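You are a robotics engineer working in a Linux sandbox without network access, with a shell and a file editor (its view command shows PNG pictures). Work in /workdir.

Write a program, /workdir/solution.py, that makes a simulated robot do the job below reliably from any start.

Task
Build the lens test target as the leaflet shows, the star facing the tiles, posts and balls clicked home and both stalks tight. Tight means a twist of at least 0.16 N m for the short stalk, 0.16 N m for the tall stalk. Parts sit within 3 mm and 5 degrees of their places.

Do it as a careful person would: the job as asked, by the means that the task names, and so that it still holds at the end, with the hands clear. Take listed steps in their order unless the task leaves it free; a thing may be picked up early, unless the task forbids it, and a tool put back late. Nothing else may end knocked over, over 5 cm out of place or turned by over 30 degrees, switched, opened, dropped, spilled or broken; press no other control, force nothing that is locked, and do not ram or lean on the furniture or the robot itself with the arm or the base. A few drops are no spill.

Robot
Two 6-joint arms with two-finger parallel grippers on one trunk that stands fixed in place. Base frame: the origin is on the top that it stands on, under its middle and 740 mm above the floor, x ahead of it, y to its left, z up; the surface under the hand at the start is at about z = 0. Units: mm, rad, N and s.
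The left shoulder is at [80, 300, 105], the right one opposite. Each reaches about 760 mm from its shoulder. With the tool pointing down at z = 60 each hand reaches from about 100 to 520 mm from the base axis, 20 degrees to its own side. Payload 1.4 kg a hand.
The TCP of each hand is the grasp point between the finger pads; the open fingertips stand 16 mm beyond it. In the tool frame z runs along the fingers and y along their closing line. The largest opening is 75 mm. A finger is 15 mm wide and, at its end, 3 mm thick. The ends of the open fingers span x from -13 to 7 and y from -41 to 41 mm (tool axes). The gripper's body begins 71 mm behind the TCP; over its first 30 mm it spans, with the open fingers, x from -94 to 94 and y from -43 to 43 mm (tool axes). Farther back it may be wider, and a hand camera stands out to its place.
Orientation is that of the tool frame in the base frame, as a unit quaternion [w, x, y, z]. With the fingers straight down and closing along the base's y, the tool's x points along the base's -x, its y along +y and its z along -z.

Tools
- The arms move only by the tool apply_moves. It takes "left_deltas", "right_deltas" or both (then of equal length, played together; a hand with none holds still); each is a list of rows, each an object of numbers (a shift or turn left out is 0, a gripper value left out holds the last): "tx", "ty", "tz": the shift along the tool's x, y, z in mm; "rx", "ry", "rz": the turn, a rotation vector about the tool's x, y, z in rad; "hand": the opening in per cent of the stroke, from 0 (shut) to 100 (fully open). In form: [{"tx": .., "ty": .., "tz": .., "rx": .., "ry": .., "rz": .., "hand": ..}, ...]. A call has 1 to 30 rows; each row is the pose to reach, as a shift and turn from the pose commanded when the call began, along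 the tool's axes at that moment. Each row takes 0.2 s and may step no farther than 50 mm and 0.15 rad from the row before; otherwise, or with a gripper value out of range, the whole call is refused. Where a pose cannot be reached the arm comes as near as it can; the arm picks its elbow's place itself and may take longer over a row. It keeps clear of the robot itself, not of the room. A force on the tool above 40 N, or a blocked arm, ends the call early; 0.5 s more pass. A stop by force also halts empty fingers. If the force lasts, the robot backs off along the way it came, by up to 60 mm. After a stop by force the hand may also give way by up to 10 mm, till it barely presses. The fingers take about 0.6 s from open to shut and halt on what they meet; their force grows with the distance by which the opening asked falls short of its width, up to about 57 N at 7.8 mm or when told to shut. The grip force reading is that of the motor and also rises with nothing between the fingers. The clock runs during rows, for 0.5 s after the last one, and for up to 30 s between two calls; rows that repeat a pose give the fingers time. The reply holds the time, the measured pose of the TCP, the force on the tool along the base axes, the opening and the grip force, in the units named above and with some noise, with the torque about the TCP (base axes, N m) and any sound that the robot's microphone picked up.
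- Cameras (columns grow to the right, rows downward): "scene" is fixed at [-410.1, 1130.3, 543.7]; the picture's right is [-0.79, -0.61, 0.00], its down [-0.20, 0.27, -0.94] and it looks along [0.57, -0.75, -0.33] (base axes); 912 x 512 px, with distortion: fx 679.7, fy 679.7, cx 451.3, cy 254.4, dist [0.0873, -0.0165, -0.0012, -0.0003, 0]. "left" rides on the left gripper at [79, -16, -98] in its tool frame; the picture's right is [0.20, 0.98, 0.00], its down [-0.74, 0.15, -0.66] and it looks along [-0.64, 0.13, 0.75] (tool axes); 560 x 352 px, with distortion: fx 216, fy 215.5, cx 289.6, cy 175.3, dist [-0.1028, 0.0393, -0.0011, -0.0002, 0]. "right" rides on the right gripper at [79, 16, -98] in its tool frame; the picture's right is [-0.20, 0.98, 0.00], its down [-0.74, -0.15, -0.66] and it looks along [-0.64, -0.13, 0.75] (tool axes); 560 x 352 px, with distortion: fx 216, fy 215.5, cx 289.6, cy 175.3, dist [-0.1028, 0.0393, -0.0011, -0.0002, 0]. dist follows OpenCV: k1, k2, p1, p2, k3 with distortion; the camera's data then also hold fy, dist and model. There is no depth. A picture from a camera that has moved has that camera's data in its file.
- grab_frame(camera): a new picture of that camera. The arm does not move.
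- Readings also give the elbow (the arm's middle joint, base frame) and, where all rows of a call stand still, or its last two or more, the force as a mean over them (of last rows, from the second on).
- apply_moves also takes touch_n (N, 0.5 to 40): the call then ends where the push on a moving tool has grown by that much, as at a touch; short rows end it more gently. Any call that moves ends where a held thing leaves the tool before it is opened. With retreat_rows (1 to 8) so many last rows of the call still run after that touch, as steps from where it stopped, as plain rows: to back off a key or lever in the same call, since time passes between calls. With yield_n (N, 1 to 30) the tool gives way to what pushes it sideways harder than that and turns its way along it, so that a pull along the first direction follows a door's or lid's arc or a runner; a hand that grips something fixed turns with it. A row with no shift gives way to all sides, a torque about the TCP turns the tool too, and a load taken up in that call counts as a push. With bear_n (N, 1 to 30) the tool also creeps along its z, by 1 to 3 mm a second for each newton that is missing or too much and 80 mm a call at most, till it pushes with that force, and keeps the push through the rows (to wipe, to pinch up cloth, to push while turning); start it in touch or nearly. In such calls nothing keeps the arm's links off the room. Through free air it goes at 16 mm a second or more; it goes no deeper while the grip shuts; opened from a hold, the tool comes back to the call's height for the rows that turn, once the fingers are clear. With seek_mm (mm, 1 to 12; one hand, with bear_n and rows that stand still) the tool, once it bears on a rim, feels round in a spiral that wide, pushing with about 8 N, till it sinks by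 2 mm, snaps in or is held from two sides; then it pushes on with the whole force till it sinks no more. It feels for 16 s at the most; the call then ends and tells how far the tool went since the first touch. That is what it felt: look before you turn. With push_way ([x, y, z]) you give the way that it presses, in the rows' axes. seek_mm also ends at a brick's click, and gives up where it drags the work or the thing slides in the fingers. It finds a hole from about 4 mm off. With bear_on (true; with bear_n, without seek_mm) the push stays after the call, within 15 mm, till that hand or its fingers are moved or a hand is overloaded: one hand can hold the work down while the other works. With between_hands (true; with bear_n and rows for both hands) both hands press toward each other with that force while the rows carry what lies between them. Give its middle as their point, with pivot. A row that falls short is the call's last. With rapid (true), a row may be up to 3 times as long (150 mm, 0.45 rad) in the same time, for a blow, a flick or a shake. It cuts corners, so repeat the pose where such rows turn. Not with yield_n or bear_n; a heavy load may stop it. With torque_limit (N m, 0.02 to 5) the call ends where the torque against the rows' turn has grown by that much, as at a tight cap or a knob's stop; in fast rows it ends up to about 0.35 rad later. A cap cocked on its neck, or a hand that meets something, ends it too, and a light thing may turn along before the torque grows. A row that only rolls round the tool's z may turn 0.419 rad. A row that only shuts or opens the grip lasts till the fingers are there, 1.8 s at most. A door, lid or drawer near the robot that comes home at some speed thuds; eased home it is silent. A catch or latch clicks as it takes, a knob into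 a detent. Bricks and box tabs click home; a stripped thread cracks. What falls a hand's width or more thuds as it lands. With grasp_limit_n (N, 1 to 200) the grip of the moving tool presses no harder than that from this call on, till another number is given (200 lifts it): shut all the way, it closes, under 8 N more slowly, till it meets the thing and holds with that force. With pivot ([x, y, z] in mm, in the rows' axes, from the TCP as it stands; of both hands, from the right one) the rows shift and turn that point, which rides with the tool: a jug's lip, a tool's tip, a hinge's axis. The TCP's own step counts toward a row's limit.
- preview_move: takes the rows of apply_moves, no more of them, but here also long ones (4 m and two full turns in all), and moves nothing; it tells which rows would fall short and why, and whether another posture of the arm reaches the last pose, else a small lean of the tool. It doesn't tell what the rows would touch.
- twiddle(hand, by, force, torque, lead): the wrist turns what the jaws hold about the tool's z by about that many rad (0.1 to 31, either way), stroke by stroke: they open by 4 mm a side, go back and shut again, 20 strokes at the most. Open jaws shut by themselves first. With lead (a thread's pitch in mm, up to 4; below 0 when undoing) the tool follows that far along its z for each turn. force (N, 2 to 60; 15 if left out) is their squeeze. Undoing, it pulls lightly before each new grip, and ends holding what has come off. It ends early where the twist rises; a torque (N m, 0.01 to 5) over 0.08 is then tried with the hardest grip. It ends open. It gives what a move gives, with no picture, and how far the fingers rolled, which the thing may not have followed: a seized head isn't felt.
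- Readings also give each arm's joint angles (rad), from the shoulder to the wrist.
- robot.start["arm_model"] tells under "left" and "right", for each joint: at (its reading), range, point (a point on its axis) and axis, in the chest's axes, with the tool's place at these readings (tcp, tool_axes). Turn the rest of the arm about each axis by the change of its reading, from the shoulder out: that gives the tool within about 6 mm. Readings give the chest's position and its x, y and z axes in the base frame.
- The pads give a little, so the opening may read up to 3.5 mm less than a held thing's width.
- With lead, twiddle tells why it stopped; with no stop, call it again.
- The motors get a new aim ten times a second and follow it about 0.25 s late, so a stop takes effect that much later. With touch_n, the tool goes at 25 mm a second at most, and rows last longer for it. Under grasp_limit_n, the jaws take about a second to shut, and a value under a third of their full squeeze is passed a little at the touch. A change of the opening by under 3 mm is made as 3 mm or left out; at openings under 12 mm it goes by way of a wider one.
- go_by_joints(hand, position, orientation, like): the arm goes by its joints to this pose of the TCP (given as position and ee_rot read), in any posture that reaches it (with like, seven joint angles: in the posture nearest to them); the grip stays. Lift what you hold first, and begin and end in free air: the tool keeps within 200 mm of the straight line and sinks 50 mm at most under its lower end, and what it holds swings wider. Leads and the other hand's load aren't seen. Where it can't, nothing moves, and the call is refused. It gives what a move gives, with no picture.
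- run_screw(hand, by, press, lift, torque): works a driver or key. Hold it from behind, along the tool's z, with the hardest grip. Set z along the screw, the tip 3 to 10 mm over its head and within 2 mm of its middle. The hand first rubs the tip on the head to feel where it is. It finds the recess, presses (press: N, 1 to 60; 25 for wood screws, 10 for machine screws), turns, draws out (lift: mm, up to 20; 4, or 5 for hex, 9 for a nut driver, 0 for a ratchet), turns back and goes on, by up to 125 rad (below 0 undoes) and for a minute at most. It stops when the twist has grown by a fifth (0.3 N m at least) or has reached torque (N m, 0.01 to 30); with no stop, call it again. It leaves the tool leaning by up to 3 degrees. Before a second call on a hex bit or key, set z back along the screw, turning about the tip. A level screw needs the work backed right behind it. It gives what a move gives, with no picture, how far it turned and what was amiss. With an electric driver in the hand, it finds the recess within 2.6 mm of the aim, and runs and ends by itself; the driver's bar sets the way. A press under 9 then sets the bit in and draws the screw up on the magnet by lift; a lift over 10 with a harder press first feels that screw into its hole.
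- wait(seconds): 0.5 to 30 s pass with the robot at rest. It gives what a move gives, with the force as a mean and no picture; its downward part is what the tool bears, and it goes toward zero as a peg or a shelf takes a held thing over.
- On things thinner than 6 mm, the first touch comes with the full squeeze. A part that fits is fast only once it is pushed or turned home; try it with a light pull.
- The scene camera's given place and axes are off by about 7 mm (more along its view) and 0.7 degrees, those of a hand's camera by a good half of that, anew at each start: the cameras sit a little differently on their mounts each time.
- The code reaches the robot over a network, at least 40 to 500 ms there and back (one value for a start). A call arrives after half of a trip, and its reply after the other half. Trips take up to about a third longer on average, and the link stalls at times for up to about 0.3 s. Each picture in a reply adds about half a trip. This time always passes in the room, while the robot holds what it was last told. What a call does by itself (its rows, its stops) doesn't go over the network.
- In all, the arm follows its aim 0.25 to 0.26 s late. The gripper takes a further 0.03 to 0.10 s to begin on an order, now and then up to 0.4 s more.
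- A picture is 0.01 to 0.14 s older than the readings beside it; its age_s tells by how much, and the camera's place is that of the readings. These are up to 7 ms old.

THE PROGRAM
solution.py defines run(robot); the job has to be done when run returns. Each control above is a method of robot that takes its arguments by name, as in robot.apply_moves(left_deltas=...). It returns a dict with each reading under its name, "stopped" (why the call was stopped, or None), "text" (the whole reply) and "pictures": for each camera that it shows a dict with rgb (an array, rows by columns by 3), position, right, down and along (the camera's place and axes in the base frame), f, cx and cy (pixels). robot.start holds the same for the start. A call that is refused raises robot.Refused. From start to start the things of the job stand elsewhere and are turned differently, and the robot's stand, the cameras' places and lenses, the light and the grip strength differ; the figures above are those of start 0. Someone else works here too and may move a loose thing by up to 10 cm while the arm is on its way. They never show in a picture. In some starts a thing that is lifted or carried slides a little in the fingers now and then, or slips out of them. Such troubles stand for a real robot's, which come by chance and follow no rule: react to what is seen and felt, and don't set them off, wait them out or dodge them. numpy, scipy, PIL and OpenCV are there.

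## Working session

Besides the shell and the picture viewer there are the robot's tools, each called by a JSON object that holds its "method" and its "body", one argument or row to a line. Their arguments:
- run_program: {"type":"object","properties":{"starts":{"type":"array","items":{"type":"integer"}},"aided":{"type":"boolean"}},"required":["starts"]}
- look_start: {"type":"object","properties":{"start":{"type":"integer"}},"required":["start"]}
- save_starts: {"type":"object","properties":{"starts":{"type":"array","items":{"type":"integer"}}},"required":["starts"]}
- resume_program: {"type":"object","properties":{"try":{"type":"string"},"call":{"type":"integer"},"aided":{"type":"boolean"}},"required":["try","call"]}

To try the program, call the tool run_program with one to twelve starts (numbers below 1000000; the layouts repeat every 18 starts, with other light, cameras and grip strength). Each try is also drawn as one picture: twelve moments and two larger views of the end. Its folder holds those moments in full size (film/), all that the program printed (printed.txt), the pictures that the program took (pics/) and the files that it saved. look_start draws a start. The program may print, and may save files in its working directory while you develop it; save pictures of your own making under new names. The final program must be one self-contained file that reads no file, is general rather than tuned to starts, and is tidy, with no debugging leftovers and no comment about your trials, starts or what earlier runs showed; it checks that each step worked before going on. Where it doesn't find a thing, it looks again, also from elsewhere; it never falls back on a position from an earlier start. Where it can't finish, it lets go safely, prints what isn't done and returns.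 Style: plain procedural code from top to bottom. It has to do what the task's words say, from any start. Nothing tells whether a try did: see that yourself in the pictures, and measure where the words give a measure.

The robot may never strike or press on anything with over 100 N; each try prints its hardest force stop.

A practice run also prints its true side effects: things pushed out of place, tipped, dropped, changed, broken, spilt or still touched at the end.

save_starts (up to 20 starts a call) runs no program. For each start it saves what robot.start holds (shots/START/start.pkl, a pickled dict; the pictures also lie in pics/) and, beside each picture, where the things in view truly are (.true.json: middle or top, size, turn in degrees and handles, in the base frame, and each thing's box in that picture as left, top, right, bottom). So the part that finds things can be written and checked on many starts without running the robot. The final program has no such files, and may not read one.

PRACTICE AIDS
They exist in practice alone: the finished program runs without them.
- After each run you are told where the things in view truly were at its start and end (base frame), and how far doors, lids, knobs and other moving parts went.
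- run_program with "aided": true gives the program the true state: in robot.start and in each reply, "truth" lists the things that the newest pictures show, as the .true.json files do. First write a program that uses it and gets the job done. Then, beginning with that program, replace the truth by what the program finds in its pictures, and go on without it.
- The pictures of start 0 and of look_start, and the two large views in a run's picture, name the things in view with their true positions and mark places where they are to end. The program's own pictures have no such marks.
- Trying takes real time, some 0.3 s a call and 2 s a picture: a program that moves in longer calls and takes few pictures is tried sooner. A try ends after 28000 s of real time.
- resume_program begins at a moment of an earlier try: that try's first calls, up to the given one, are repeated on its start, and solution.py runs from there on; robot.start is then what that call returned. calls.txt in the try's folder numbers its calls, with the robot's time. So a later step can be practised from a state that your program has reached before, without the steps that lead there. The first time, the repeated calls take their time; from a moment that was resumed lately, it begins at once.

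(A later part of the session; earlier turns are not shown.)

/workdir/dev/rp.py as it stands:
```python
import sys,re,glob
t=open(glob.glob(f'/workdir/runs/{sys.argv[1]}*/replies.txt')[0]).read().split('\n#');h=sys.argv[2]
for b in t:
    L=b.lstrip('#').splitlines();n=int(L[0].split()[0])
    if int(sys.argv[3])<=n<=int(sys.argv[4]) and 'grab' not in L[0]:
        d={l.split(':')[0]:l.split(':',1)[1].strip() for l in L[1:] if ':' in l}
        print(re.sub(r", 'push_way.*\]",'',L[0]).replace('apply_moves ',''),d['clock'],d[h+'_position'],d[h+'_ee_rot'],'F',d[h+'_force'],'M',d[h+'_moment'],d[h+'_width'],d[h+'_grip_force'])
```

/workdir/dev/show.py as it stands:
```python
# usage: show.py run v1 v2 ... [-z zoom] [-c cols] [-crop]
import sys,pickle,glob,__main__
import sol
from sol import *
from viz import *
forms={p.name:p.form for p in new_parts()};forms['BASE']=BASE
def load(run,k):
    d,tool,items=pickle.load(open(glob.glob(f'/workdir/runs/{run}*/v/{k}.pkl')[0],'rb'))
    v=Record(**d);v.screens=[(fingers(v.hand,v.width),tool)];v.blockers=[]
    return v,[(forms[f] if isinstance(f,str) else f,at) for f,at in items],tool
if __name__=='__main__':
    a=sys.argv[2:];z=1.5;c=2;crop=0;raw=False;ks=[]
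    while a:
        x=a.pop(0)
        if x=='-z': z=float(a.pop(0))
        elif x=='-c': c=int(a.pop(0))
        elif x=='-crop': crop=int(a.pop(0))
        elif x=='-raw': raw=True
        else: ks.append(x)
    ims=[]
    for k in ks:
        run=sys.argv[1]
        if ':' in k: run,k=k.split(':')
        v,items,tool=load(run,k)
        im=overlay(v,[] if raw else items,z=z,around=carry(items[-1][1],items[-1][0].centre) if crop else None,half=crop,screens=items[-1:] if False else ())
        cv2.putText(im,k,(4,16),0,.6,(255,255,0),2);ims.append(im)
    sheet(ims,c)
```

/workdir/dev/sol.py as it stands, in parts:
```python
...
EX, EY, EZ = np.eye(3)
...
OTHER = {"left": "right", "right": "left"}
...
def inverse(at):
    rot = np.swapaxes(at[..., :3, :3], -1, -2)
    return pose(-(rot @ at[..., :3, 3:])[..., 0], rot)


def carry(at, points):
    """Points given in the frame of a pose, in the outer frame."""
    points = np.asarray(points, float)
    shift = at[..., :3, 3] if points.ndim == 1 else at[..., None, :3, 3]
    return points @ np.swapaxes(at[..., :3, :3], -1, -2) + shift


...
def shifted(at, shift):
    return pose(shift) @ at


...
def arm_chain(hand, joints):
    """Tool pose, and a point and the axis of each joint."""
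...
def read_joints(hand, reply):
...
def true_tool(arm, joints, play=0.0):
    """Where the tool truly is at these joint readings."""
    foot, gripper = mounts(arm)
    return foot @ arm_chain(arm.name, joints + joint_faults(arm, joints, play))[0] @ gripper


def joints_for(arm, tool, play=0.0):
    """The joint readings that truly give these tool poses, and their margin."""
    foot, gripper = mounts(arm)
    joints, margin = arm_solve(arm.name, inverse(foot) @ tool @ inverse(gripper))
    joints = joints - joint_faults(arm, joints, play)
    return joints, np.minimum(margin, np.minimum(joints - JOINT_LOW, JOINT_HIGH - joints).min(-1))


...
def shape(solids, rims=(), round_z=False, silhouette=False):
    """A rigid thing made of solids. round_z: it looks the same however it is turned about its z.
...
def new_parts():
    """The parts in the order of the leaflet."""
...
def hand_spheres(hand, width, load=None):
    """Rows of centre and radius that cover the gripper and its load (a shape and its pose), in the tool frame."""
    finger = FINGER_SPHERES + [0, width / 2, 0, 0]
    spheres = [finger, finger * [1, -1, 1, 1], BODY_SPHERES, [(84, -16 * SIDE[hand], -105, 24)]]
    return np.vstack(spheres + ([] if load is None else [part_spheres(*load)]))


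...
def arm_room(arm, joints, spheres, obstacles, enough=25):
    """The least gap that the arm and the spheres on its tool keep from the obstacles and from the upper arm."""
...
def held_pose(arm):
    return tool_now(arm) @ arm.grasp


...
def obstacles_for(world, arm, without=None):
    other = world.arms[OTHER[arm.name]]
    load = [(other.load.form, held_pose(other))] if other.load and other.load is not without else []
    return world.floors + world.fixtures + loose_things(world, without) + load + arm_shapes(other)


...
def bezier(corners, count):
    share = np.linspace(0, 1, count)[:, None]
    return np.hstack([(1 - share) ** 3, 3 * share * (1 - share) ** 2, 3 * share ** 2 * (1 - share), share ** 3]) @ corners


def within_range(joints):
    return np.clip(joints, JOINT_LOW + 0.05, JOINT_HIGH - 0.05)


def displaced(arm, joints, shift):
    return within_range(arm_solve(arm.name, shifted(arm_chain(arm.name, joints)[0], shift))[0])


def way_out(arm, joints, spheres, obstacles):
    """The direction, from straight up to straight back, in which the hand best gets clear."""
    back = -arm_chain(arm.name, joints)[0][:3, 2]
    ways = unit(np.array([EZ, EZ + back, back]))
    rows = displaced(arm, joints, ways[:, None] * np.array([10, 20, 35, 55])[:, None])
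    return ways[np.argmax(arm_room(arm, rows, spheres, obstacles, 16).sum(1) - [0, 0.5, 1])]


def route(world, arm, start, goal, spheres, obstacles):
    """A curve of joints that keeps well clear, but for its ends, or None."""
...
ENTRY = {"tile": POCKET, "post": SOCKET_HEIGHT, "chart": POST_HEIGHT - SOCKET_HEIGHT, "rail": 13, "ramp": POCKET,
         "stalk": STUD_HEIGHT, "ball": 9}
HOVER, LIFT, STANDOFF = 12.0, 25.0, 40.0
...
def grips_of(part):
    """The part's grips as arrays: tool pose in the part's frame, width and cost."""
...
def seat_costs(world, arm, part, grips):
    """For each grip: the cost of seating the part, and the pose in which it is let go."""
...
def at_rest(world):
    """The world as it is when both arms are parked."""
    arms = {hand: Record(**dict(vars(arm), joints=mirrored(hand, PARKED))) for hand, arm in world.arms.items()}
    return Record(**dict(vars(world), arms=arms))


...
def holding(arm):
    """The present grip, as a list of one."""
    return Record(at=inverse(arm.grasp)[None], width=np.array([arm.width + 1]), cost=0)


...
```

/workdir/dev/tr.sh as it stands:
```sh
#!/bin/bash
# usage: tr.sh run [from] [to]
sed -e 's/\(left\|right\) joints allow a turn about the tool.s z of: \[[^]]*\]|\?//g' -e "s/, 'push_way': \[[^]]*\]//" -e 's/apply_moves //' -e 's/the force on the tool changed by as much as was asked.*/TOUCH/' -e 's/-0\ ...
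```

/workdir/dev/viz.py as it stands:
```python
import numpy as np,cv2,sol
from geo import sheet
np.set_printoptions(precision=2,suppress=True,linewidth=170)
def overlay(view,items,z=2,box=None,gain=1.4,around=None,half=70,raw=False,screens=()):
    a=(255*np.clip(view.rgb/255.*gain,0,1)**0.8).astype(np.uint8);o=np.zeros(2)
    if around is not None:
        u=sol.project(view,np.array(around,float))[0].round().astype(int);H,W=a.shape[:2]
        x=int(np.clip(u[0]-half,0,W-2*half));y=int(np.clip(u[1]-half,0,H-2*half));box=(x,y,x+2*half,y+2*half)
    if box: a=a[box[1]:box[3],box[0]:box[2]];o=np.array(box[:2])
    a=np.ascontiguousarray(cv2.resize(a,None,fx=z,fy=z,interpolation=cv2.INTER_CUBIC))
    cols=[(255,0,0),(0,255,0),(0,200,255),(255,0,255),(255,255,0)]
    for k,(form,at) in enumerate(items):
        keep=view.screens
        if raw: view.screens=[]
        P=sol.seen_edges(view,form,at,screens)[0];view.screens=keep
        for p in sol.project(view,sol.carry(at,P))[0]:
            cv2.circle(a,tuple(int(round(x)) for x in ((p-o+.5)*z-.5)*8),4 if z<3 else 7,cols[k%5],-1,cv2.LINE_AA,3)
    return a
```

```bash
cd /workdir/dev; export OMP_NUM_THREADS=1; grep -o "hand on the[^)]*\|(hand on[^)]*)\|([a-z ]* on [a-z' ]*)" ../runs/026_start22/replies.txt | sort | uniq -c; python3 show.py 026_start22 126 128 -z 1.3 -c 2; python3 - <<'E'
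import cv2,glob,numpy as np
fs=sorted(glob.glob('/workdir/runs/026_start22/film/*'));print(fs)
a=cv2.imread('/tmp/a.png');b=np.hstack([cv2.resize(cv2.imread(f),(728,409)) for f in fs[-4:-2]])
cv2.imwrite('/tmp/a.png',np.vstack([a[:,:1456],b]))
E
```

```text
      8 (hand on the robot's body)
['/workdir/runs/026_start22/film/00_0s.png', '/workdir/runs/026_start22/film/01_42s.png', '/workdir/runs/026_start22/film/02_79s.png', '/workdir/runs/026_start22/film/03_109s.png', '/workdir/runs/026_start22/film/04_195s.png', '/workdir/runs/026_start22/film/05_282s.png', '/workdir/runs/026_start22/film/06_393s.png', '/workdir/runs/026_start22/film/07_544s.png', '/workdir/runs/026_start22/film/08_748s.png', '/workdir/runs/026_start22/film/09_879s.png', '/workdir/runs/026_start22/film/10_1034s.png', '/workdir/runs/026_start22/film/11_1171s.png']
```

View /tmp/a.png

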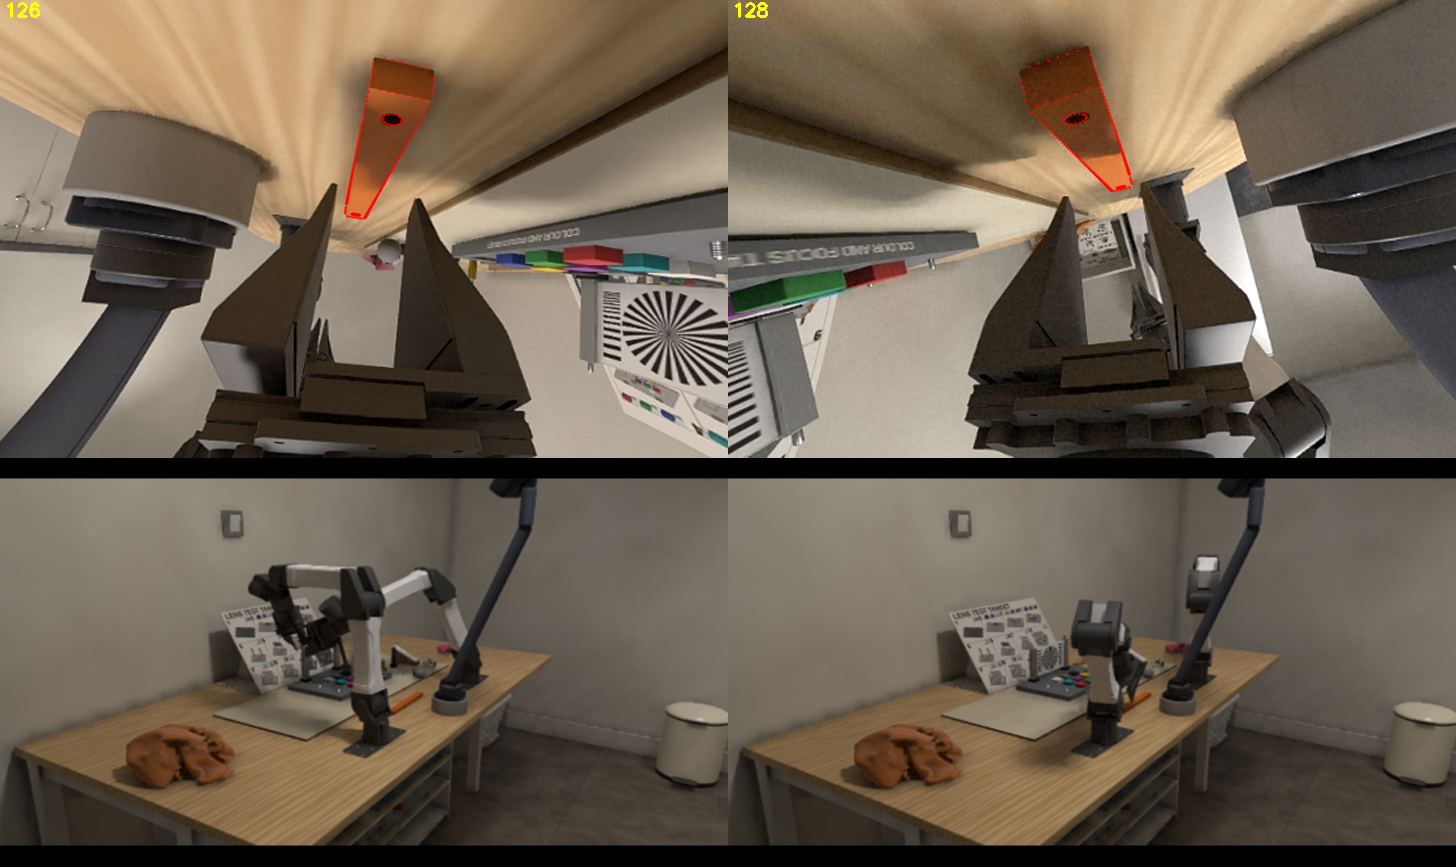

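```bash
cd /workdir/dev; export OMP_NUM_THREADS=1; cat > c0.py <<'E'
import pickle,sys,glob,__main__
import sol
from sol import *
np.set_printoptions(precision=1,suppress=True,linewidth=170)
def calls(run):
    f=open(glob.glob(f'/workdir/runs/{run}*/calls.pkl')[0],'rb');out=[]
    try:
        while 1: out.append(pickle.load(f))
    except EOFError: return out
def world_at(run,n):
    fs=sorted(glob.glob(f'/workdir/runs/{run}*/w/*.pkl'),key=lambda f:int(f.split('/')[-1][:-4]))
    f=[f for f in fs if int(f.split('/')[-1][:-4])<=n][-1]
    w=pickle.load(open(f,'rb'))[0];olds={p.name:p for p in w.parts};w.parts=[]
    for new in new_parts():
        old=olds[new.name];keep={k:getattr(old,k,None) for k in ('at','placed','last','plan')};old.__dict__.pop('grips',None);old.__dict__.update(vars(new),**keep);w.parts.append(old);grips_of(old)
    return w
if __name__=='__main__':
  w=world_at('026_start22',533)
  for n,k,kw,r in calls('026_start22'):
    if n<536 or k!='apply_moves': continue
    h='left' if 'left_deltas' in kw else 'right';F=np.array(r[h+'_force'])
    if r['stopped'] or np.linalg.norm(F)>9:
        j=read_joints(h,r);T=true_tool(w.arms[h],j);S=hand_spheres(h,r[h+'_width']);P=carry(T,S[:,:3]);d=np.hypot(P[:,0],P[:,1])-S[:,3];i=d.argmin();z=(P[:,2]-S[:,3]).argmin()
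        print(n,h,T[:3,3],'F',F,'near',P[i],S[i],round(d[i]),'low',round(P[z,2]-S[z,3]),S[z],'body' if 'body' in r['text'] else '',j)
E
python3 c0.py | cut -c1-230; grep -A22 '^#557 ' ../runs/026_start22/replies.txt | tail -6 | cut -c1-400
```

```text
538 left [114.5  64.6  36.4] F [1.9 1.5 9.6] near [ 78.4  45.9 148.2] [-85. -36. -75.  11.] 80 low 21 [  6. -21.  14.   1.]  [-1.3 -0.5  2.7  0.3 -0.1 -0.2]
539 left [116.4  65.4  35.5] F [ 0.2 -3.7  6.2] near [ 79.9  45.6 147. ] [-85. -36. -75.  11.] 81 low 20 [  6. -21.  14.   1.] body [-1.3 -0.5  2.7  0.3 -0.1 -0.2]
551 left [115.9  65.9  36.3] F [ 2.9  1.5 17.3] near [ 77.2  46.4 147.1] [-85. -36. -75.  11.] 79 low 20 [  6. -21.  14.   1.]  [-1.3 -0.6  2.7  0.3 -0.1 -0.2]
552 left [116.   66.4  34.8] F [ 1.6  0.6 20.3] near [ 77.3  45.5 145.3] [-85. -36. -75.  11.] 79 low 18 [  6. -21.  14.   1.]  [-1.3 -0.5  2.7  0.3 -0.1 -0.2]
553 left [116.2  66.7  34.4] F [ 0.5 -0.8 28.6] near [ 78.2  46.  145.1] [-85. -36. -75.  11.] 80 low 18 [  6. -21.  14.   1.]  [-1.3 -0.5  2.7  0.3 -0.1 -0.2]
554 left [116.4  66.6  34.4] F [ 0.6 -1.6 28.5] near [ 78.6  46.1 145.3] [-85. -36. -75.  11.] 80 low 18 [  6. -21.  14.   1.]  [-1.3 -0.5  2.7  0.3 -0.1 -0.2]
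555 left [115.2  67.9  32.6] F [-0.6 -1.  31.7] near [ 77.7  47.6 143.7] [-85. -36. -75.  11.] 80 low 17 [  6. -21.  14.   1.]  [-1.3 -0.6  2.7  0.3 -0.1 -0.2]
556 left [114.3  66.2  33.6] F [ 1.4  2.7 27.5] near [ 76.8  45.9 144.6] [-85. -36. -75.  11.] 78 low 17 [  6. -21.  14.   1.]  [-1.3 -0.5  2.7  0.3 -0.1 -0.2]
557 left [115.2  68.3  32.9] F [-1.   0.1 17.5] near [ 77.5  45.9 143.4] [-85. -36. -75.  11.] 79 low 17 [  6. -21.  14.   1.] body [-1.3 -0.5  2.7  0.3 -0.1 -0.2]
574 right [117.3   8.   17. ] F [ 0.6 -0.4  0.9] near [78.  -1.5 94.1] [-52.8  43.3 -54.    3.5] 74 low -3 [  84.   16. -105.   24.]  [ 1.2 -0.2  2.6 -0.2  0.4  0.3]
589 left [115.5  66.7  35.5] F [ 0.8 -1.8 23.6] near [ 78.4  46.9 146.8] [-85. -36. -75.  11.] 80 low 20 [  6. -21.  14.   1.]  [-1.3 -0.6  2.7  0.3 -0.1 -0.2]
590 left [115.3  66.6  34.6] F [ 2.3  0.9 24.2] near [ 77.8  46.3 145.6] [-85. -36. -75.  11.] 80 low 19 [  6. -21.  14.   1.]  [-1.3 -0.5  2.7  0.3 -0.1 -0.2]
591 left [115.5  67.4  33.7] F [ 2.8 -1.6 29.4] near [ 77.6  46.9 144.5] [-85. -36. -75.  11.] 80 low 17 [  6. -21.  14.   1.]  [-1.3 -0.5  2.7  0.3 -0.1 -0.2]
592 left [116.2  68.2  32.4] F [ 0.2  0.4 31.1] near [ 78.7  47.6 143.4] [-85. -36. -75.  11.] 81 low 16 [  6. -21.  14.   1.]  [-1.3 -0.6  2.7  0.3 -0.1 -0.2]
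593 left [115.4  66.8  33.7] F [ 3.   1.6 30.8] near [ 77.4  46.5 144.6] [-85. -36. -75.  11.] 79 low 18 [  6. -21.  14.   1.]  [-1.3 -0.5  2.7  0.3 -0.1 -0.2]
594 left [116.5  67.1  33.1] F [ 0.3  1.1 31.5] near [ 78.5  46.6 143.9] [-85. -36. -75.  11.] 80 low 17 [  6. -21.  14.   1.]  [-1.3 -0.5  2.7  0.3 -0.1 -0.2]
595 left [117.   67.4  33.6] F [ 0.4 -1.3 17.1] near [ 79.   45.6 144.2] [-85. -36. -75.  11.] 80 low 17 [  6. -21.  14.   1.] body [-1.3 -0.5  2.7  0.3 -0.1 -0.2]
607 left [116.4  65.8  37. ] F [-0.7  1.3  9.3] near [ 78.   46.8 147.9] [-85. -36. -75.  11.] 80 low 21 [  6. -21.  14.   1.]  [-1.3 -0.6  2.7  0.3 -0.1 -0.2]
608 left [115.3  65.8  36.2] F [ 1.2 -0.4 12.9] near [ 76.5  46.1 146.9] [-85. -36. -75.  11.] 78 low 20 [  6. -21.  14.   1.]  [-1.3 -0.6  2.7  0.3 -0.1 -0.2]
609 left [115.7  67.   35.7] F [-0.5 -2.2  7.9] near [ 76.4  46.5 146. ] [-85. -36. -75.  11.] 78 low 19 [  6. -21.  14.   1.] body [-1.3 -0.6  2.7  0.3 -0.1 -0.2]
623 left [115.1  67.   35.4] F [ 0.3  1.2 15. ] near [ 76.6  47.1 146.2] [-85. -36. -75.  11.] 79 low 19 [  6. -21.  14.   1.]  [-1.3 -0.6  2.7  0.3 -0.1 -0.2]
624 left [115.9  67.   34.3] F [ 2.1  0.9 18.7] near [ 76.1  46.1 144.4] [-85. -36. -75.  11.] 78 low 18 [  6. -21.  14.   1.]  [-1.3 -0.5  2.7  0.3 -0.  -0.2]
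625 left [116.5  67.3  33.8] F [ 1.9 -3.  28.5] near [ 76.9  46.1 144. ] [-85. -36. -75.  11.] 79 low 17 [  6. -21.  14.   1.]  [-1.3 -0.5  2.7  0.3 -0.  -0.2]
626 left [116.4  67.1  33.1] F [ 0.4  1.7 24.9] near [ 78.   45.8 143.7] [-85. -36. -75.  11.] 80 low 17 [  6. -21.  14.   1.]  [-1.3 -0.5  2.7  0.3 -0.1 -0.2]
627 left [115.8  66.6  34.3] F [ 2.3 -0.6 30.7] near [ 77.6  46.4 145.1] [-85. -36. -75.  11.] 79 low 18 [  6. -21.  14.   1.]  [-1.3 -0.5  2.7  0.3 -0.1 -0.2]
628 left [115.2  67.7  33. ] F [ 1.  -0.5 31.3] near [ 76.7  47.5 143.7] [-85. -36. -75.  11.] 79 low 17 [  6. -21.  14.   1.]  [-1.3 -0.6  2.7  0.3 -0.1 -0.2]
629 left [116.   69.6  31.9] F [ 1.4 -0.4 16.8] near [ 76.8  46.7 141.9] [-85. -36. -75.  11.] 79 low 15 [  6. -21.  14.   1.] body [-1.3 -0.5  2.7  0.3 -0.1 -0.2]
645 right [118.3 -12.4  17.3] F [-1.  -2.1  0.5] near [ 80.7   2.7 129.2] [-85.  36. -75.  11.] 70 low 2 [ 6. 21. 14.  1.]  [ 1.3 -0.2  2.5  0.1  0.3  0.3]
659 left [114.2  67.1  36. ] F [ 0.7  2.3 11.1] near [ 77.4  47.6 147.3] [-85. -36. -75.  11.] 80 low 20 [  6. -21.  14.   1.]  [-1.3 -0.6  2.7  0.3 -0.1 -0.2]
660 left [115.4  67.8  34.2] F [ 0.4  0.5 22.4] near [ 78.5  47.2 145.4] [-85. -36. -75.  11.] 81 low 18 [  6. -21.  14.   1.]  [-1.3 -0.5  2.7  0.3 -0.1 -0.2]
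661 left [116.1  67.4  35. ] F [ 2.2 -1.1 25.4] near [ 78.3  46.9 145.9] [-85. -36. -75.  11.] 80 low 19 [  6. -21.  14.   1.]  [-1.3 -0.6  2.7  0.3 -0.1 -0.2]
662 left [116.5  67.4  33.8] F [ 1.7  0.9 25.2] near [ 79.5  46.3 144.9] [-85. -36. -75.  11.] 81 low 18 [  6. -21.  14.   1.]  [-1.3 -0.5  2.7  0.3 -0.1 -0.2]
663 left [116.4  67.4  33.8] F [ 0.4  0.2 27.5] near [ 79.6  46.2 144.8] [-85. -36. -75.  11.] 81 low 18 [  6. -21.  14.   1.]  [-1.3 -0.5  2.7  0.3 -0.1 -0.2]
664 left [115.1  67.   34. ] F [ 2.   1.2 28.1] near [ 77.9  46.5 145.1] [-85. -36. -75.  11.] 80 low 18 [  6. -21.  14.   1.]  [-1.3 -0.5  2.7  0.3 -0.1 -0.2]
665 left [115.3  71.2  28.8] F [ 0.2 -0.1 19.2] near [ 78.3  45.7 138.9] [-85. -36. -75.  11.] 80 low 13 [  6. -21.  14.   1.] body [-1.3 -0.5  2.7  0.3 -0.1 -0.2]
677 left [115.2  66.8  35.4] F [-0.5  2.3 10.8] near [ 80.4  46.8 147.4] [-85. -36. -75.  11.] 82 low 20 [ 6. 21. 14.  1.]  [-1.3 -0.5  2.7  0.3 -0.1 -0.2]
678 left [114.8  66.7  35.5] F [ 0.6  0.  11.8] near [ 79.9  46.7 147.4] [-85. -36. -75.  11.] 82 low 20 [ 6. 21. 14.  1.]  [-1.3 -0.5  2.7  0.3 -0.1 -0.2]
679 left [114.9  66.8  34.9] F [ 1.9 -2.  23.1] near [ 79.9  46.5 146.8] [-85. -36. -75.  11.] 81 low 19 [ 6. 21. 14.  1.]  [-1.3 -0.5  2.7  0.3 -0.1 -0.2]
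680 left [115.5  66.8  35. ] F [ 0.4  0.3 25.1] near [ 80.1  46.9 146.7] [-85. -36. -75.  11.] 82 low 19 [  6. -21.  14.   1.]  [-1.3 -0.5  2.7  0.3 -0.1 -0.2]
681 left [114.8  66.7  35.2] F [ 1.3  1.6 18.5] near [ 79.3  46.6 146.9] [-85. -36. -75.  11.] 81 low 19 [  6. -21.  14.   1.]  [-1.3 -0.5  2.7  0.3 -0.1 -0.2]
682 left [115.5  66.8  34.3] F [-0.6  1.6 21.1] near [ 80.4  46.4 146.1] [-85. -36. -75.  11.] 82 low 19 [ 6. 21. 14.  1.]  [-1.3 -0.5  2.7  0.3 -0.1 -0.2]
683 left [115.3  69.5  31. ] F [-0.3 -1.2  7.7] near [ 79.8  45.6 141.9] [-85. -36. -75.  11.] 81 low 15 [  6. -21.  14.   1.] body [-1.3 -0.5  2.7  0.3 -0.1 -0.2]
697 left [116.   67.3  36.2] F [ 1.6  1.7 17.8] near [ 79.9  47.7 147.8] [-85. -36. -75.  11.] 82 low 20 [  6. -21.  14.   1.]  [-1.3 -0.6  2.7  0.3 -0.1 -0.2]
698 left [116.1  67.5  35. ] F [ 2.4  0.  21.7] near [ 79.2  47.  146.2] [-85. -36. -75.  11.] 81 low 19 [  6. -21.  14.   1.]  [-1.3 -0.6  2.7  0.3 -0.1 -0.2]
699 left [117.1  67.9  33.3] F [ 0.2 -1.1 28.4] near [ 80.6  46.5 144.5] [-85. -36. -75.  11.] 82 low 17 [  6. -21.  14.   1.]  [-1.3 -0.5  2.7  0.3 -0.1 -0.2]
700 left [115.7  67.3  34.2] F [ 2.4 -0.8 26.3] near [ 78.7  46.5 145.3] [-85. -36. -75.  11.] 80 low 18 [  6. -21.  14.   1.]  [-1.3 -0.5  2.7  0.3 -0.1 -0.2]
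701 left [116.1  67.5  33.8] F [ 1.   0.1 28.2] near [ 79.   46.8 144.9] [-85. -36. -75.  11.] 81 low 18 [  6. -21.  14.   1.]  [-1.3 -0.5  2.7  0.3 -0.1 -0.2]
702 left [115.8  67.6  34. ] F [ 3.   0.1 30.6] near [ 78.5  47.2 145.1] [-85. -36. -75.  11.] 81 low 18 [  6. -21.  14.   1.]  [-1.3 -0.6  2.7  0.3 -0.1 -0.2]
703 left [115.5  73.2  28.9] F [ 0.5 -0.7 15.3] near [ 78.3  47.2 138.8] [-85. -36. -75.  11.] 80 low 13 [  6. -21.  14.   1.] body [-1.3 -0.5  2.7  0.3 -0.1 -0.2]
right_elbow: [15.0, -180.9, 324.0]
left joints allow a turn about the tool's z of: [1.92, 0.0]
chest position: [0.0, 0.1, 105.1]
chest axes: [[1.0, 0.0, 0.0], [0.0, 1.0, 0.0], [0.0, 0.0, 1.0]]
stops so far: 1, the hardest at 55 N
stopped in row 2 (left hand): the force on the tool passed its limit at 55 N (the readings are from after the stop) (hand on the robot's body); the commanded pose is now the measured one
```

```bash
cd /workdir/dev; export OMP_NUM_THREADS=1; cat > c1.py <<'E'
from c0 import *
w=world_at('026_start22',533)
for n,k,kw,r in calls('026_start22'):
    if n in (537,538,539,553,557):
        h='left';j=read_joints(h,r);T=true_tool(w.arms[h],j);print(n,j*100,T[:3,3],'x',T[:3,0]*100,'z',T[:3,2]*100,'cam',carry(T,(84,-16,-105)),r[h+'_moment']);print(arm_chain(h,j)[1].ravel())
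E
python3 c1.py; python3 - <<'E'
import cv2
a=cv2.imread('/workdir/runs/026_start22/film/09_879s.png');print(a.shape)
b=cv2.imread('/workdir/runs/026_start22/film/10_1034s.png');c=cv2.imread('/workdir/runs/026_start22/film/11_1171s.png')
import numpy as np
H,W=a.shape[:2]
cv2.imwrite('/tmp/a.png',np.hstack([cv2.resize(x[int(H*.2):int(H*.8),int(W*.35):int(W*.7)],None,fx=750/(W*.35),fy=750/(W*.35),interpolation=cv2.INTER_CUBIC) for x in (a,c)]))
E
```

```text
(400, 640, 3)Traceback (most recent call last):
  File "/workdir/dev/c1.py", line 5, in <module>
    h='left';j=read_joints(h,r);T=true_tool(w.arms[h],j);print(n,j*100,T[:3,3],'x',T[:3,0]*100,'z',T[:3,2]*100,'cam',carry(T,(84,-16,-105)),r[h+'_moment']);print(arm_chain(h,j)[1].ravel())
               ~~~~~~~~~~~^^^^^
  File "/workdir/dev/sol.py", line 149, in read_joints
    angle, side = reply[hand + "_joint angles"], SIDE[hand]
                  ~~~~~^^^^^^^^^^^^^^^^^^^^^^^^
KeyError: 'left_joint angles'
```

View /tmp/a.png

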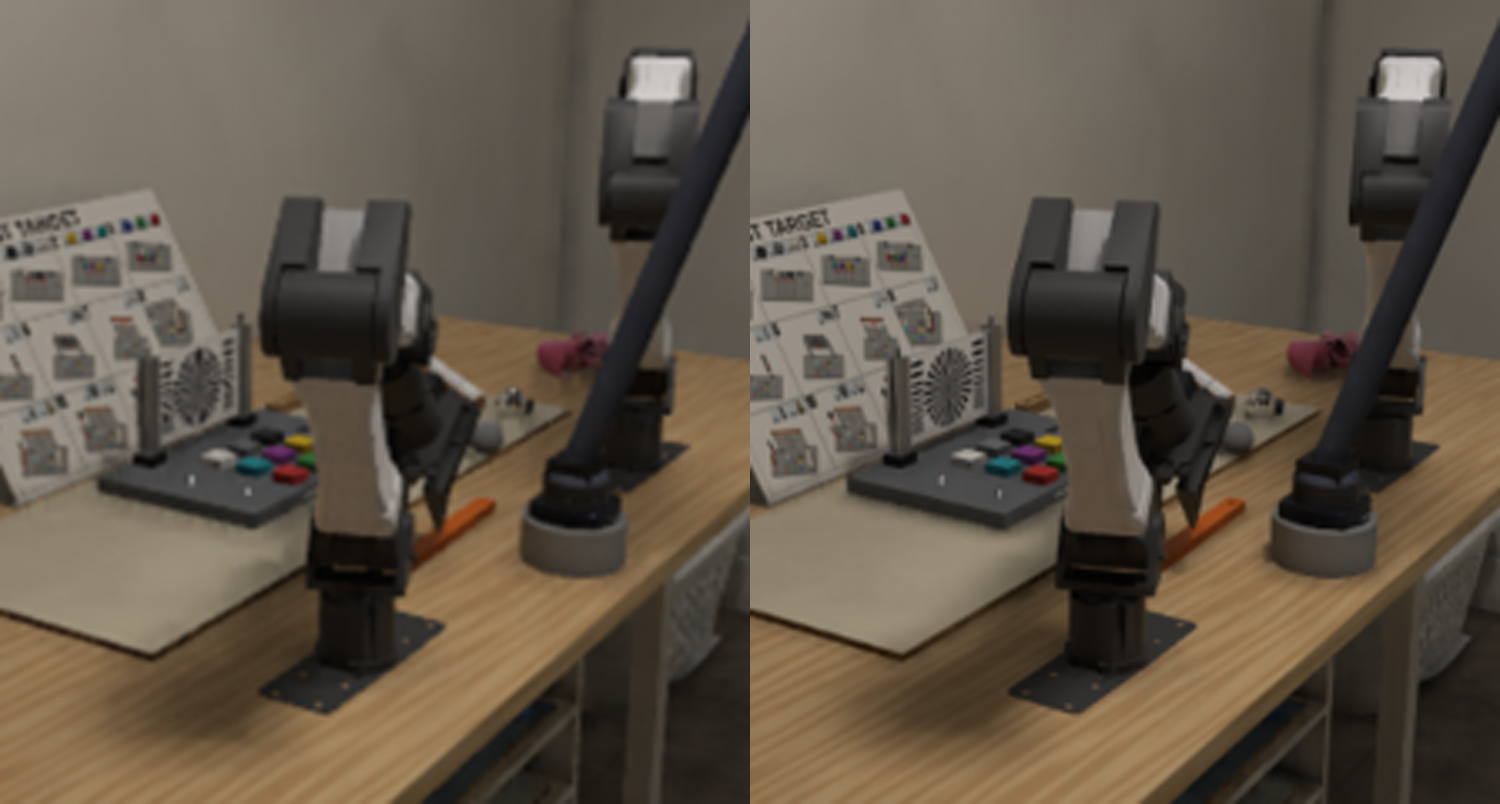

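```bash
cd /workdir/dev; export OMP_NUM_THREADS=1; sed -i 's/in (537,538,539,553,557)/in (538,553,555,556,626)/' c1.py; python3 c1.py; for n in 574 645; do grep -A24 "^#$n " ../runs/026_start22/replies.txt | grep stopped | cut -c1-300; done; grep -h -o "stopped in row.*\|the [a-z]* [a-z]* leant[^|]*" ../runs/0*/replies.txt | sed 's/[0-9.]\+/N/g' | sort | uniq -c | sort -rn | head -20 | cut -c1-250
```

```text
538 [-131.9  -54.9  266.1   26.6   -9.6  -19. ] [114.5  64.6  36.4] x [ -2.3  76.9 -63.9] z [  2.8 -63.9 -76.9] cam [ 93.7 195.7  63.4] [1.48, 0.28, -0.12]
[ 60.  300.  105.   65.  280.6 105.   30.7 414.1 330.2  90.6 180.7 255.5 103.4 131.1 202.1 103.4 131.1 202.1]
553 [-133.3  -54.8  266.4   26.8   -6.   -18.1] [116.2  66.7  34.4] x [ -2.2  77.7 -63. ] z [  5.3 -62.8 -77.6] cam [ 92.8 197.1  62.6] [4.76, 1.01, -0.06]
[ 60.  300.  105.   64.7 280.6 105.   32.3 414.3 330.3  88.9 180.4 254.6 100.9 131.  200.9 100.9 131.  200.9]
555 [-132.8  -55.1  267.3   26.4   -7.4  -18.7] [115.2  67.9  32.6] x [ -2.   77.6 -63. ] z [  4.3 -62.9 -77.6] cam [ 93.  198.5  60.8] [5.09, 0.95, 0.05]
[ 60.  300.  105.   64.8 280.6 105.   31.6 414.8 329.9  89.3 181.7 252.8 101.5 132.4 199.  101.5 132.4 199. ]
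556 [-133.3  -54.3  266.4   26.6   -7.3  -18.8] [114.3  66.2  33.6] x [ -1.6  77.7 -62.9] z [  3.9 -62.8 -77.7] cam [ 92.9 196.9  62.1] [4.59, 0.86, -0.11]
[ 60.  300.  105.   64.7 280.6 105.   32.6 413.2 331.   89.1 179.7 254.1 101.  130.5 200.2 101.  130.5 200.2]
626 [-133.2  -54.1  266.2   27.    -6.4  -19.1] [116.4  67.1  33.1] x [ -1.5  78.1 -62.4] z [  4.9 -62.3 -78.1] cam [ 94.  197.4  62.3] [4.26, 0.75, -0.13]
[ 60.  300.  105.   64.7 280.6 105.   32.5 412.5 331.4  89.5 179.2 254.3 101.4 130.2 200.1 101.4 130.2 200.1]
stopped in row 5 (right hand): the force on the tool passed its limit at 40 N (the readings are from after the stop); the commanded pose is now the measured one
stopped in row 5 (right hand): the force on the tool changed by as much as was asked; the commanded pose now lies on the row's line, as far along as the tool got
     18 stopped in row N (right hand): the arm was blocked; the commanded pose is now the measured one
     13 the left forearm leant on something, up to N N
      6 stopped in row N (left hand): the torque grew by the amount asked; the commanded pose is now the measured one
      5 stopped in row N (left hand): the force on the tool passed its limit at N N (the readings are from after the stop) (hand on the robot's body); the commanded pose is now the measured one
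      5 stopped in row N (left hand): the force on the tool changed by as much as was asked; the commanded pose now lies on the row's line, as far along as the tool got
      3 stopped in row N (left hand): the force on the tool changed by as much as was asked (hand on the robot's body); the commanded pose now lies on the row's line, as far along as the tool got
      2 stopped in row N (right hand): the force on the tool passed its limit at N N (the readings are from after the stop); the commanded pose is now the measured one
      1 stopped in row N (right hand): the held thing left the tool; the commanded pose is now the measured one
      1 stopped in row N (right hand): the force on the tool changed by as much as was asked; the commanded pose now lies on the row's line, as far along as the tool got
      1 stopped in row N (left hand): it sank and bears again, or is held from two sides; the commanded pose is now the measured one
```

```bash
cd /workdir/dev; W=200 ./tr.sh 026_start20 232 248 | grep -v "settle\|creep" | head -24; echo ...; W=200 ./tr.sh 026_start20 342 440 | grep -v "settle\|creep\| first " | head -60
```

```text
232 first 0.73
232 base 0.73 447 [-0.1 -0.2 0.7 0.1 0 0] <v49>
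232 seated blue tile 0.74 39 free 0.91 [-0.6 0.2 0.2 1.0 -3.4 0.7] <v50>
232 == saved green tile
232 PLAN green tile right 2.66 direct [7.2 0 22.0] [-0.6 0 -0.8]
234 spot green tile 0.41 0.85 [2.7 0.9 -0.3 -1.1 0.6 -0.2] <v51>
237    > {'touch_n': 12} F [-2.9 -4.2 0.4] w 44.00 
241 in hand 0.95 51 [0.0 0 -1.0 0.2 0 -0.3] free 0.97 [1.0 0.5 -1.3 0.5 -0.1 -0.2] <v52>
241 TROUBLE green tile there is no clear way for the right arm
241 == saved green tile
241 TROUBLE green tile there is no clear way for the right arm
241 == saved green tile
241 TROUBLE green tile there is no clear way for the right arm
241 == saved green tile
241 TROUBLE green tile there is no clear way for the right arm
241 == saved green tile
241 TROUBLE green tile there is no clear way for the right arm
241 == saved green tile
241 TROUBLE green tile there is no clear way for the right arm
241 == saved green tile
243 in hand 0.77 51 [0 0.3 -0.1 0.1 0 -0.3] free 0.78 [-0.5 1.0 -0.3 0.2 0.2 -0.5] <v53>
245 over [0.5 -0.9 0.2 0.2 0.1 0] F [1.0 2.9 0.8] -> 0.23
248 == saved green tile
248 PLAN green tile right 1.45 direct [0.0 -5.9 23.2] [0.0 0.5 -0.9]
...
342 base 0.75 446 [0.1 0 -0.2 0.1 0.3 0] <v80>
342 seated left post 0.76 120 free 0.77 [-0.8 0.1 -0.2 0 1.6 -2.0] <v81>
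342 == saved star chart
342 PLAN star chart right 13.60 meet [0 -0.1 95.1] [0 -0.2 -1.0]
345    > {} F [-0.6 -0.5 -0.5] w 19.80 stopped in row 5 (right hand): the held thing left the tool; the commanded pose is now the measured one
345 TROUBLE star chart the right arm was held up (stopped in row 5 (right hand): the held thing left the tool; the commanded pose is now the measured one)
345 == saved star chart
354 FIND star chart 0 4 [487.7 -537.8 8.2]
354 PLAN star chart right 13.55 meet [0.0 -0.1 95.1] [0 -0.2 -1.0]
357 spot star chart 0.39 0.81 [1.3 3.3 -0.4 -1.3 -0.8 0] <v82>
359    > {'touch_n': 12} F [0.1 0.4 2.0] w 19.80 
362 in hand 0.73 103 [-0.6 1.1 0 1.3 0.2 0.3] free 0.86 [-0.9 2.8 -6.3 3.6 1.6 0.7] <v83>
365 in hand 0.74 100 [1.0 -0.9 0.7 0.2 -0.3 -0.5] free 0.85 [5.8 -1.1 -2.3 -0.6 -0.8 -4.1] <v84>
368 spot star chart 0.15 0.71 [-0.9 0.5 -1.1 -0.2 0 0.4] <v85>
371    > {'touch_n': 12} F [0.6 1.1 2.3] w 20.10 
377 in hand 0.63 83 [-0.4 0.4 -0.6 -0.4 0.1 0.8] free 0.78 [4.0 2.0 -2.9 0.7 -0.4 1.7] <v86>
381 base 00 0 [0.0 0 0 0 0 0] <v87>
381 base 0.22 468 [-1.6 0.6 5.1 -0.2 -0.6 -0.1] <v88>
381 in hand 0.79 216 [0.0 -0.5 -1.3 0.3 -0.3 -0.3] free 0.72 [0.4 -0.5 -3.6 0.5 -0.6 -0.2] <v89>
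381 witness <v90>
386 over [0.5 0.6 56.9 -0.1 -0.3 0.1] F [-0.1 -0.1 1.3] -> 56.87
389 base 0.56 15 [-0.8 0 8.2 -0.5 -0.1 -0.1] <v91>
389 base 0.41 481 [6.6 -5.0 0.5 -0.1 -1.2 -3.0] <v92>
389 in hand 0.50 200 [0.4 -1.6 -2.4 0.5 -0.6 -0.3] free 0.69 [-0.9 -2.2 3.1 0.1 0.5 -0.4] <v93>
389 SLID
389 witness <v94>
394 over [-1.0 0 50.9 0.2 0.2 0] F [-1.9 1.4 2.2] -> 51.16
395 over [0.6 0.3 33.2 -0.3 -0.2 0.2] F [0.6 0.2 3.1] -> 34.53
396 over [1.6 -0.5 16.1 -0.2 -0.1 0.2] F [0.2 -0.1 1.6] -> 16.08
397 over [0.6 -0.8 -1.6 -0.3 -0.2 0] F [0.9 -0.7 1.4] -> -1.60
397 over [0.6 -0.8 -1.6 -0.3 -0.2 0] F [0.9 -0.7 1.4] -> -1.60
397 over [0.6 -0.8 -1.6 -0.3 -0.2 0] F [0.9 -0.7 1.4] -> -1.60
398 over [1.6 -0.4 -0.8 -0.3 -0.2 0.2] F [-3.3 2.6 0.2] -> -0.80
401 base 0.26 68 [-1.1 0.6 -0.9 0.1 -0.3 -0.1] <v95>
401 seated star chart 00 0 free 00 [0.0 0 0 0 0 0] <v96>
401 travel left 1
415 base 0.18 232 [2.1 0.1 1.0 -0.1 -0.5 0.4] <v97>
415 base 0.42 359 [4.9 -5.3 -1.5 -0.4 -1.4 -1.5] <v98>
415 base 0.31 434 [1.9 -3.2 2.2 -0.3 -2.0 -2.3] <v99>
415 base 0.47 314 [5.7 -5.4 -3.9 -1.6 -2.1 -2.4] <v100>
415 seated star chart 0.41 471 free 0.36 [-1.2 -6.4 0.4 -0.2 0.8 -0.6] <v101>
415 == saved rail
415 PLAN rail right 8.74 meet [0 -21.0 18.0] [0.0 0 -1.0]
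418 spot rail 0.57 0.96 [0.2 0 -0.3 -0.4 -0.5 -0.3] <v102>
421    > {'touch_n': 12} F [2.6 0.8 1.6] w 36.00 
424 in hand 0.94 88 [-0.2 -0.1 0.2 0.3 0 0.1] free 0.95 [0.0 -0.7 0.6 0.7 0.5 0.1] <v103>
426 in hand 0.96 88 [0.1 -0.1 -0.1 -0.1 0.2 0] free 0.99 [1.7 -1.2 -0.9 0.3 0.8 0.4] <v104>
428 spot rail 0.12 0.45 [1.6 3.5 -4.1 -0.5 0.2 0.6] <v105>
431    > {'touch_n': 12} F [-1.0 -0.8 3.3] w 36.00 
436 in hand 0.82 125 [1.0 1.1 -1.4 0.1 0.3 0.4] free 0.85 [1.6 0.7 -1.9 0.1 0.7 0.5] <v106>
436 TROUBLE rail there is no clear way for the left arm
436 == saved rail
436 TROUBLE rail there is no place to put the rail down
436 == saved rail
436 TROUBLE rail there is no place to put the rail down
436 == saved rail
436 TROUBLE rail there is no place to put the rail down
436 == saved rail
436 TROUBLE rail there is no place to put the rail down
436 == saved rail
```

```bash
cd /workdir/dev; export OMP_NUM_THREADS=1; python3 rp.py 026_start20 right 339 345 | cut -c1-200; cat > c2.py <<'E'
from c0 import *
for n in (241,436):
    w=world_at('026_start20',n);arm=[a for a in w.arms.values() if a.load][0];part=arm.load
    (cost,),(seat,)=seat_costs(at_rest(w),arm,part,holding(arm));entry=ENTRY[part.kind]
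    goal=joints_for(arm,shifted(seat,(entry+HOVER)*EZ)@inverse(arm.grasp))[0]
    print(n,arm.name,cost,arm.joints*100,goal*100,held_pose(arm)[:3,3],'other',w.arms[OTHER[arm.name]].joints*100)
    obs=obstacles_for(w,arm);S=hand_spheres(arm.name,arm.width,(part.form,arm.grasp))
    for j in (arm.joints,goal):
        g=[arm_room(arm,j[None],S,[o])[0] for o in obs];print(np.array(g))
    rows=np.linspace(arm.joints,goal,12);print(arm_room(arm,rows,S,obs),arm_room(arm,rows,S,[obs[0]]))
    print(route(w,arm,arm.joints,goal,S,obs) is not None)
E
python3 c2.py
```

```text
339 {} (1.0s real) 529.8 [460.4, -186.6, 102.3] [0.096, -0.018, 0.995, -0.002] F [0.8, 1.0, 1.9] M [-0.12, 0.01, 0.02] 19.5 57.1
340 {} (0.5s real) 530.8 [460.1, -186.7, 102.0] [0.095, -0.018, 0.995, -0.002] F [2.9, 1.4, 0.4] M [-0.04, 0.01, 0.0] 27.3 0.1
341 {} (0.4s real) 532.0 [456.7, -188.0, 130.0] [0.097, -0.018, 0.995, -0.002] F [-4.1, -0.2, -3.2] M [0.02, -0.03, 0.01] 27.3 0.1
343 {} (1.4s real) 536.6 [456.8, -188.0, 130.2] [0.097, -0.018, 0.995, -0.002] F [-1.9, -1.0, -1.6] M [0.0, -0.05, 0.01] 27.3 0.0
344 {} (1.1s real) 540.0 [456.9, -188.0, 130.3] [0.097, -0.018, 0.995, -0.002] F [-2.5, -0.7, -1.2] M [-0.02, -0.01, 0.0] 27.3 0.0
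345 {} (2.1s real) 544.4 [534.4, -225.1, 208.9] [0.321, -0.11, 0.94, 0.028] F [-0.6, -0.5, -0.5] M [-0.04, 0.02, 0.0] 19.8 0.1
241 right 0.8720047775180242 [ 91.1  85.4  97.3  68.7 -28.3 -32.6] [ 18.4 -55.1 258.1  43.8 -12.4 -10.9] [442.  140.3  29. ] other [121.3 -60.3 200.2 120.   -0.4  -0.3]
[25.  20.6 25.  25.  25.  25.  10.8 25.  25.  25.  25.  25.  25.  25.  25.  25.  25.  25.  25.  25.  25.  25.  25.  25.  25.  25.  25. ]
[25.  25.  12.  25.  25.  25.  16.  25.  25.  25.  25.  25.  18.1 18.1 20.4 13.7 25.  25.  25.  25.  25.  25.  25.  25.  25.  25.  25. ]
[10.8  4.9 13.2 20.1 25.  25.  25.  25.  25.  25.  20.  12. ] [25. 25. 25. 25. 25. 25. 25. 25. 25. 25. 25. 25.]
False
436 left 2.3817220702168216 [-130.1  -18.1  176.2   65.7   68.7  -24.7] [-70.4  87.7  75.9  45.4 -83.3 -38.7] [317.6 -43.1 248.3] other [-121.1  -60.4  200.5  120.4    1.1    0.8]
[25. 25. 25. 25. 25. 25. 25. 25. 25. 25. 25. 25. 25. 25. 25. 25. 25. 25. 25. 25. 25. 25. 25. 25. 25. 25. 25.]
[25.  25.  25.  25.  25.  12.4 25.  25.  25.  25.  25.  25.  25.  25.  25.  25.  25.  25.  13.7 13.8 25.  25.  25.  25.  25.  25.  25. ]
[25.  25.  25.  25.  25.  25.  23.4 19.1 13.8  7.8  5.3 12.4] [25. 25. 25. 25. 25. 25. 25. 25. 25. 25. 25. 25.]
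False
```

```bash
cd /workdir/dev; export OMP_NUM_THREADS=1; cat >> c2.py <<'E'
    start=arm.joints;leave,arrive=(way_out(arm,j,S,obs) for j in (start,goal));print(leave,arrive)
    for rise,fall,share in [(0, 0, 0.33), (50, 50, 0.2), (90, 90, 0), (160, 160, 0.1), (160, 40, 0), (40, 160, 0), (160, 160, 0), (260, 260, 0)]:
        middle = np.array([displaced(arm, start + share * (goal - start), rise * leave),displaced(arm, goal + share * (start - goal), fall * arrive)])
        curve = bezier(np.vstack([start, within_range(middle), goal]), 25);g=arm_room(arm,curve,S,obs);k=g.argmin()
        print(rise,fall,g.round(0).astype(int),np.argmin([arm_room(arm,curve[k][None],S,[o])[0] for o in obs]),(middle*100).round().astype(int).ravel())
E
python3 c2.py | grep -v '^\[25'
```

```text
241 right 0.8720047775180242 [ 91.1  85.4  97.3  68.7 -28.3 -32.6] [ 18.4 -55.1 258.1  43.8 -12.4 -10.9] [442.  140.3  29. ] other [121.3 -60.3 200.2 120.   -0.4  -0.3]
[10.8  4.9 13.2 20.1 25.  25.  25.  25.  25.  25.  20.  12. ] [25. 25. 25. 25. 25. 25. 25. 25. 25. 25. 25. 25.]
False
[0. 0. 1.] [0. 0. 1.]
0 0 [11  7  4  8 12 15 18 21 24 25 25 25 25 25 25 25 25 25 25 25 25 24 18 10 12] 6 [ 67  39 150  60 -23 -25  42  -9 205  52 -18 -18]
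50 50 [11  8  5  5  8 12 16 19 22 25 25 25 25 25 25 25 25 25 25 25 24 22 20 12 12] 6 [ 77  58 108  84 -25 -28  33 -29 207  69 -16 -15]
90 90 [11 12 12 11  8  5  6 10 15 19 23 25 25 25 25 25 25 25 25 24 22 19 18 15 12] 6 [ 91 105  24 122 -28 -33  18 -57 223  81 -12 -11]
160 160 [11 11 10  8  5  5  8 12 16 20 23 25 25 25 25 25 25 25 25 25 24 22 20 18 12] 6 [ 84  88  24 139 -27 -30  26 -34 173 108 -14 -13]
160 40 [11 11 10  8  5  5  9 13 18 22 25 25 25 25 25 25 25 25 25 23 21 19 16 16 12] 6 [ 91  94  24 133 -28 -33  18 -58 243  61 -12 -11]
40 160 [11 10  9  7  4  6 10 14 18 22 25 25 25 25 25 25 25 25 25 25 22 20 18 17 12] 6 [ 91  87  78  86 -28 -33  18 -49 191 105 -12 -11]
160 160 [11 11 10  9  6  4  8 12 16 20 24 25 25 25 25 25 25 25 25 25 22 20 18 17 12] 6 [ 91  94  24 133 -28 -33  18 -49 191 105 -12 -11]
260 260 [11 10  9  6  3  6 10 13 17 21 24 25 25 25 25 25 25 25 25 25 25 23 20 18 12] 6 [ 91  81  24 146 -28 -33  18 -28 132 143 -12 -11]
436 left 2.3817220702168216 [-130.1  -18.1  176.2   65.7   68.7  -24.7] [-70.4  87.7  75.9  45.4 -83.3 -38.7] [317.6 -43.1 248.3] other [-121.1  -60.4  200.5  120.4    1.1    0.8]
False
[0. 0. 1.] [0. 0. 1.]
0 0 [25 25 25 25 25 25 25 25 25 25 25 25 25 24 22 20 17 15 12 10  7  4  6  9 12] 5 [-110   17  143   59   19  -29  -90   53  109   52  -33  -34]
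50 50 [25 25 25 25 25 25 25 25 25 25 25 25 22 20 17 14 11  8  6  3  6  8 10 11 12] 5 [-118   10  128   83   38  -28  -82   80   52   80  -53  -36]
90 90 [25 25 25 25 25 25 25 25 25 25 25 24 21 18 15 12  8  5  5  8 10 12 13 13 12] 5 [-130   -4  124  103   69  -25  -70   98   24   87  -83  -39]
160 160 [25 25 25 25 25 25 25 25 25 23 20 18 15 13 10  8  5  3  5  7  9 10 11 12 12] 5 [-124   44   24  148   53  -26  -76   83   24  103  -68  -37]
160 40 [25 25 25 25 25 25 25 25 24 21 18 15 11  8  5  5  8 10 12 13 14 14 14 14 12] 5 [-130   39   24  148   69  -25  -70  106   24   79  -83  -39]
40 160 [25 25 25 25 25 25 25 25 25 25 25 25 25 22 19 16 12  9  5  4  7  9 11 12 12] 5 [-130  -13  156   82   69  -25  -70   88   24   97  -83  -39]
160 160 [25 25 25 25 25 25 25 25 25 23 21 18 15 12 10  7  5  4  6  8 10 11 12 12 12] 5 [-130   39   24  148   69  -25  -70   88   24   97  -83  -39]
260 260 [25 25 25 25 25 25 25 25 25 25 23 21 19 16 14 12  9  7  4  4  6  8 10 11 12] 5 [-130   33   24  148   69  -25  -70   76   24  109  -83  -39]
```

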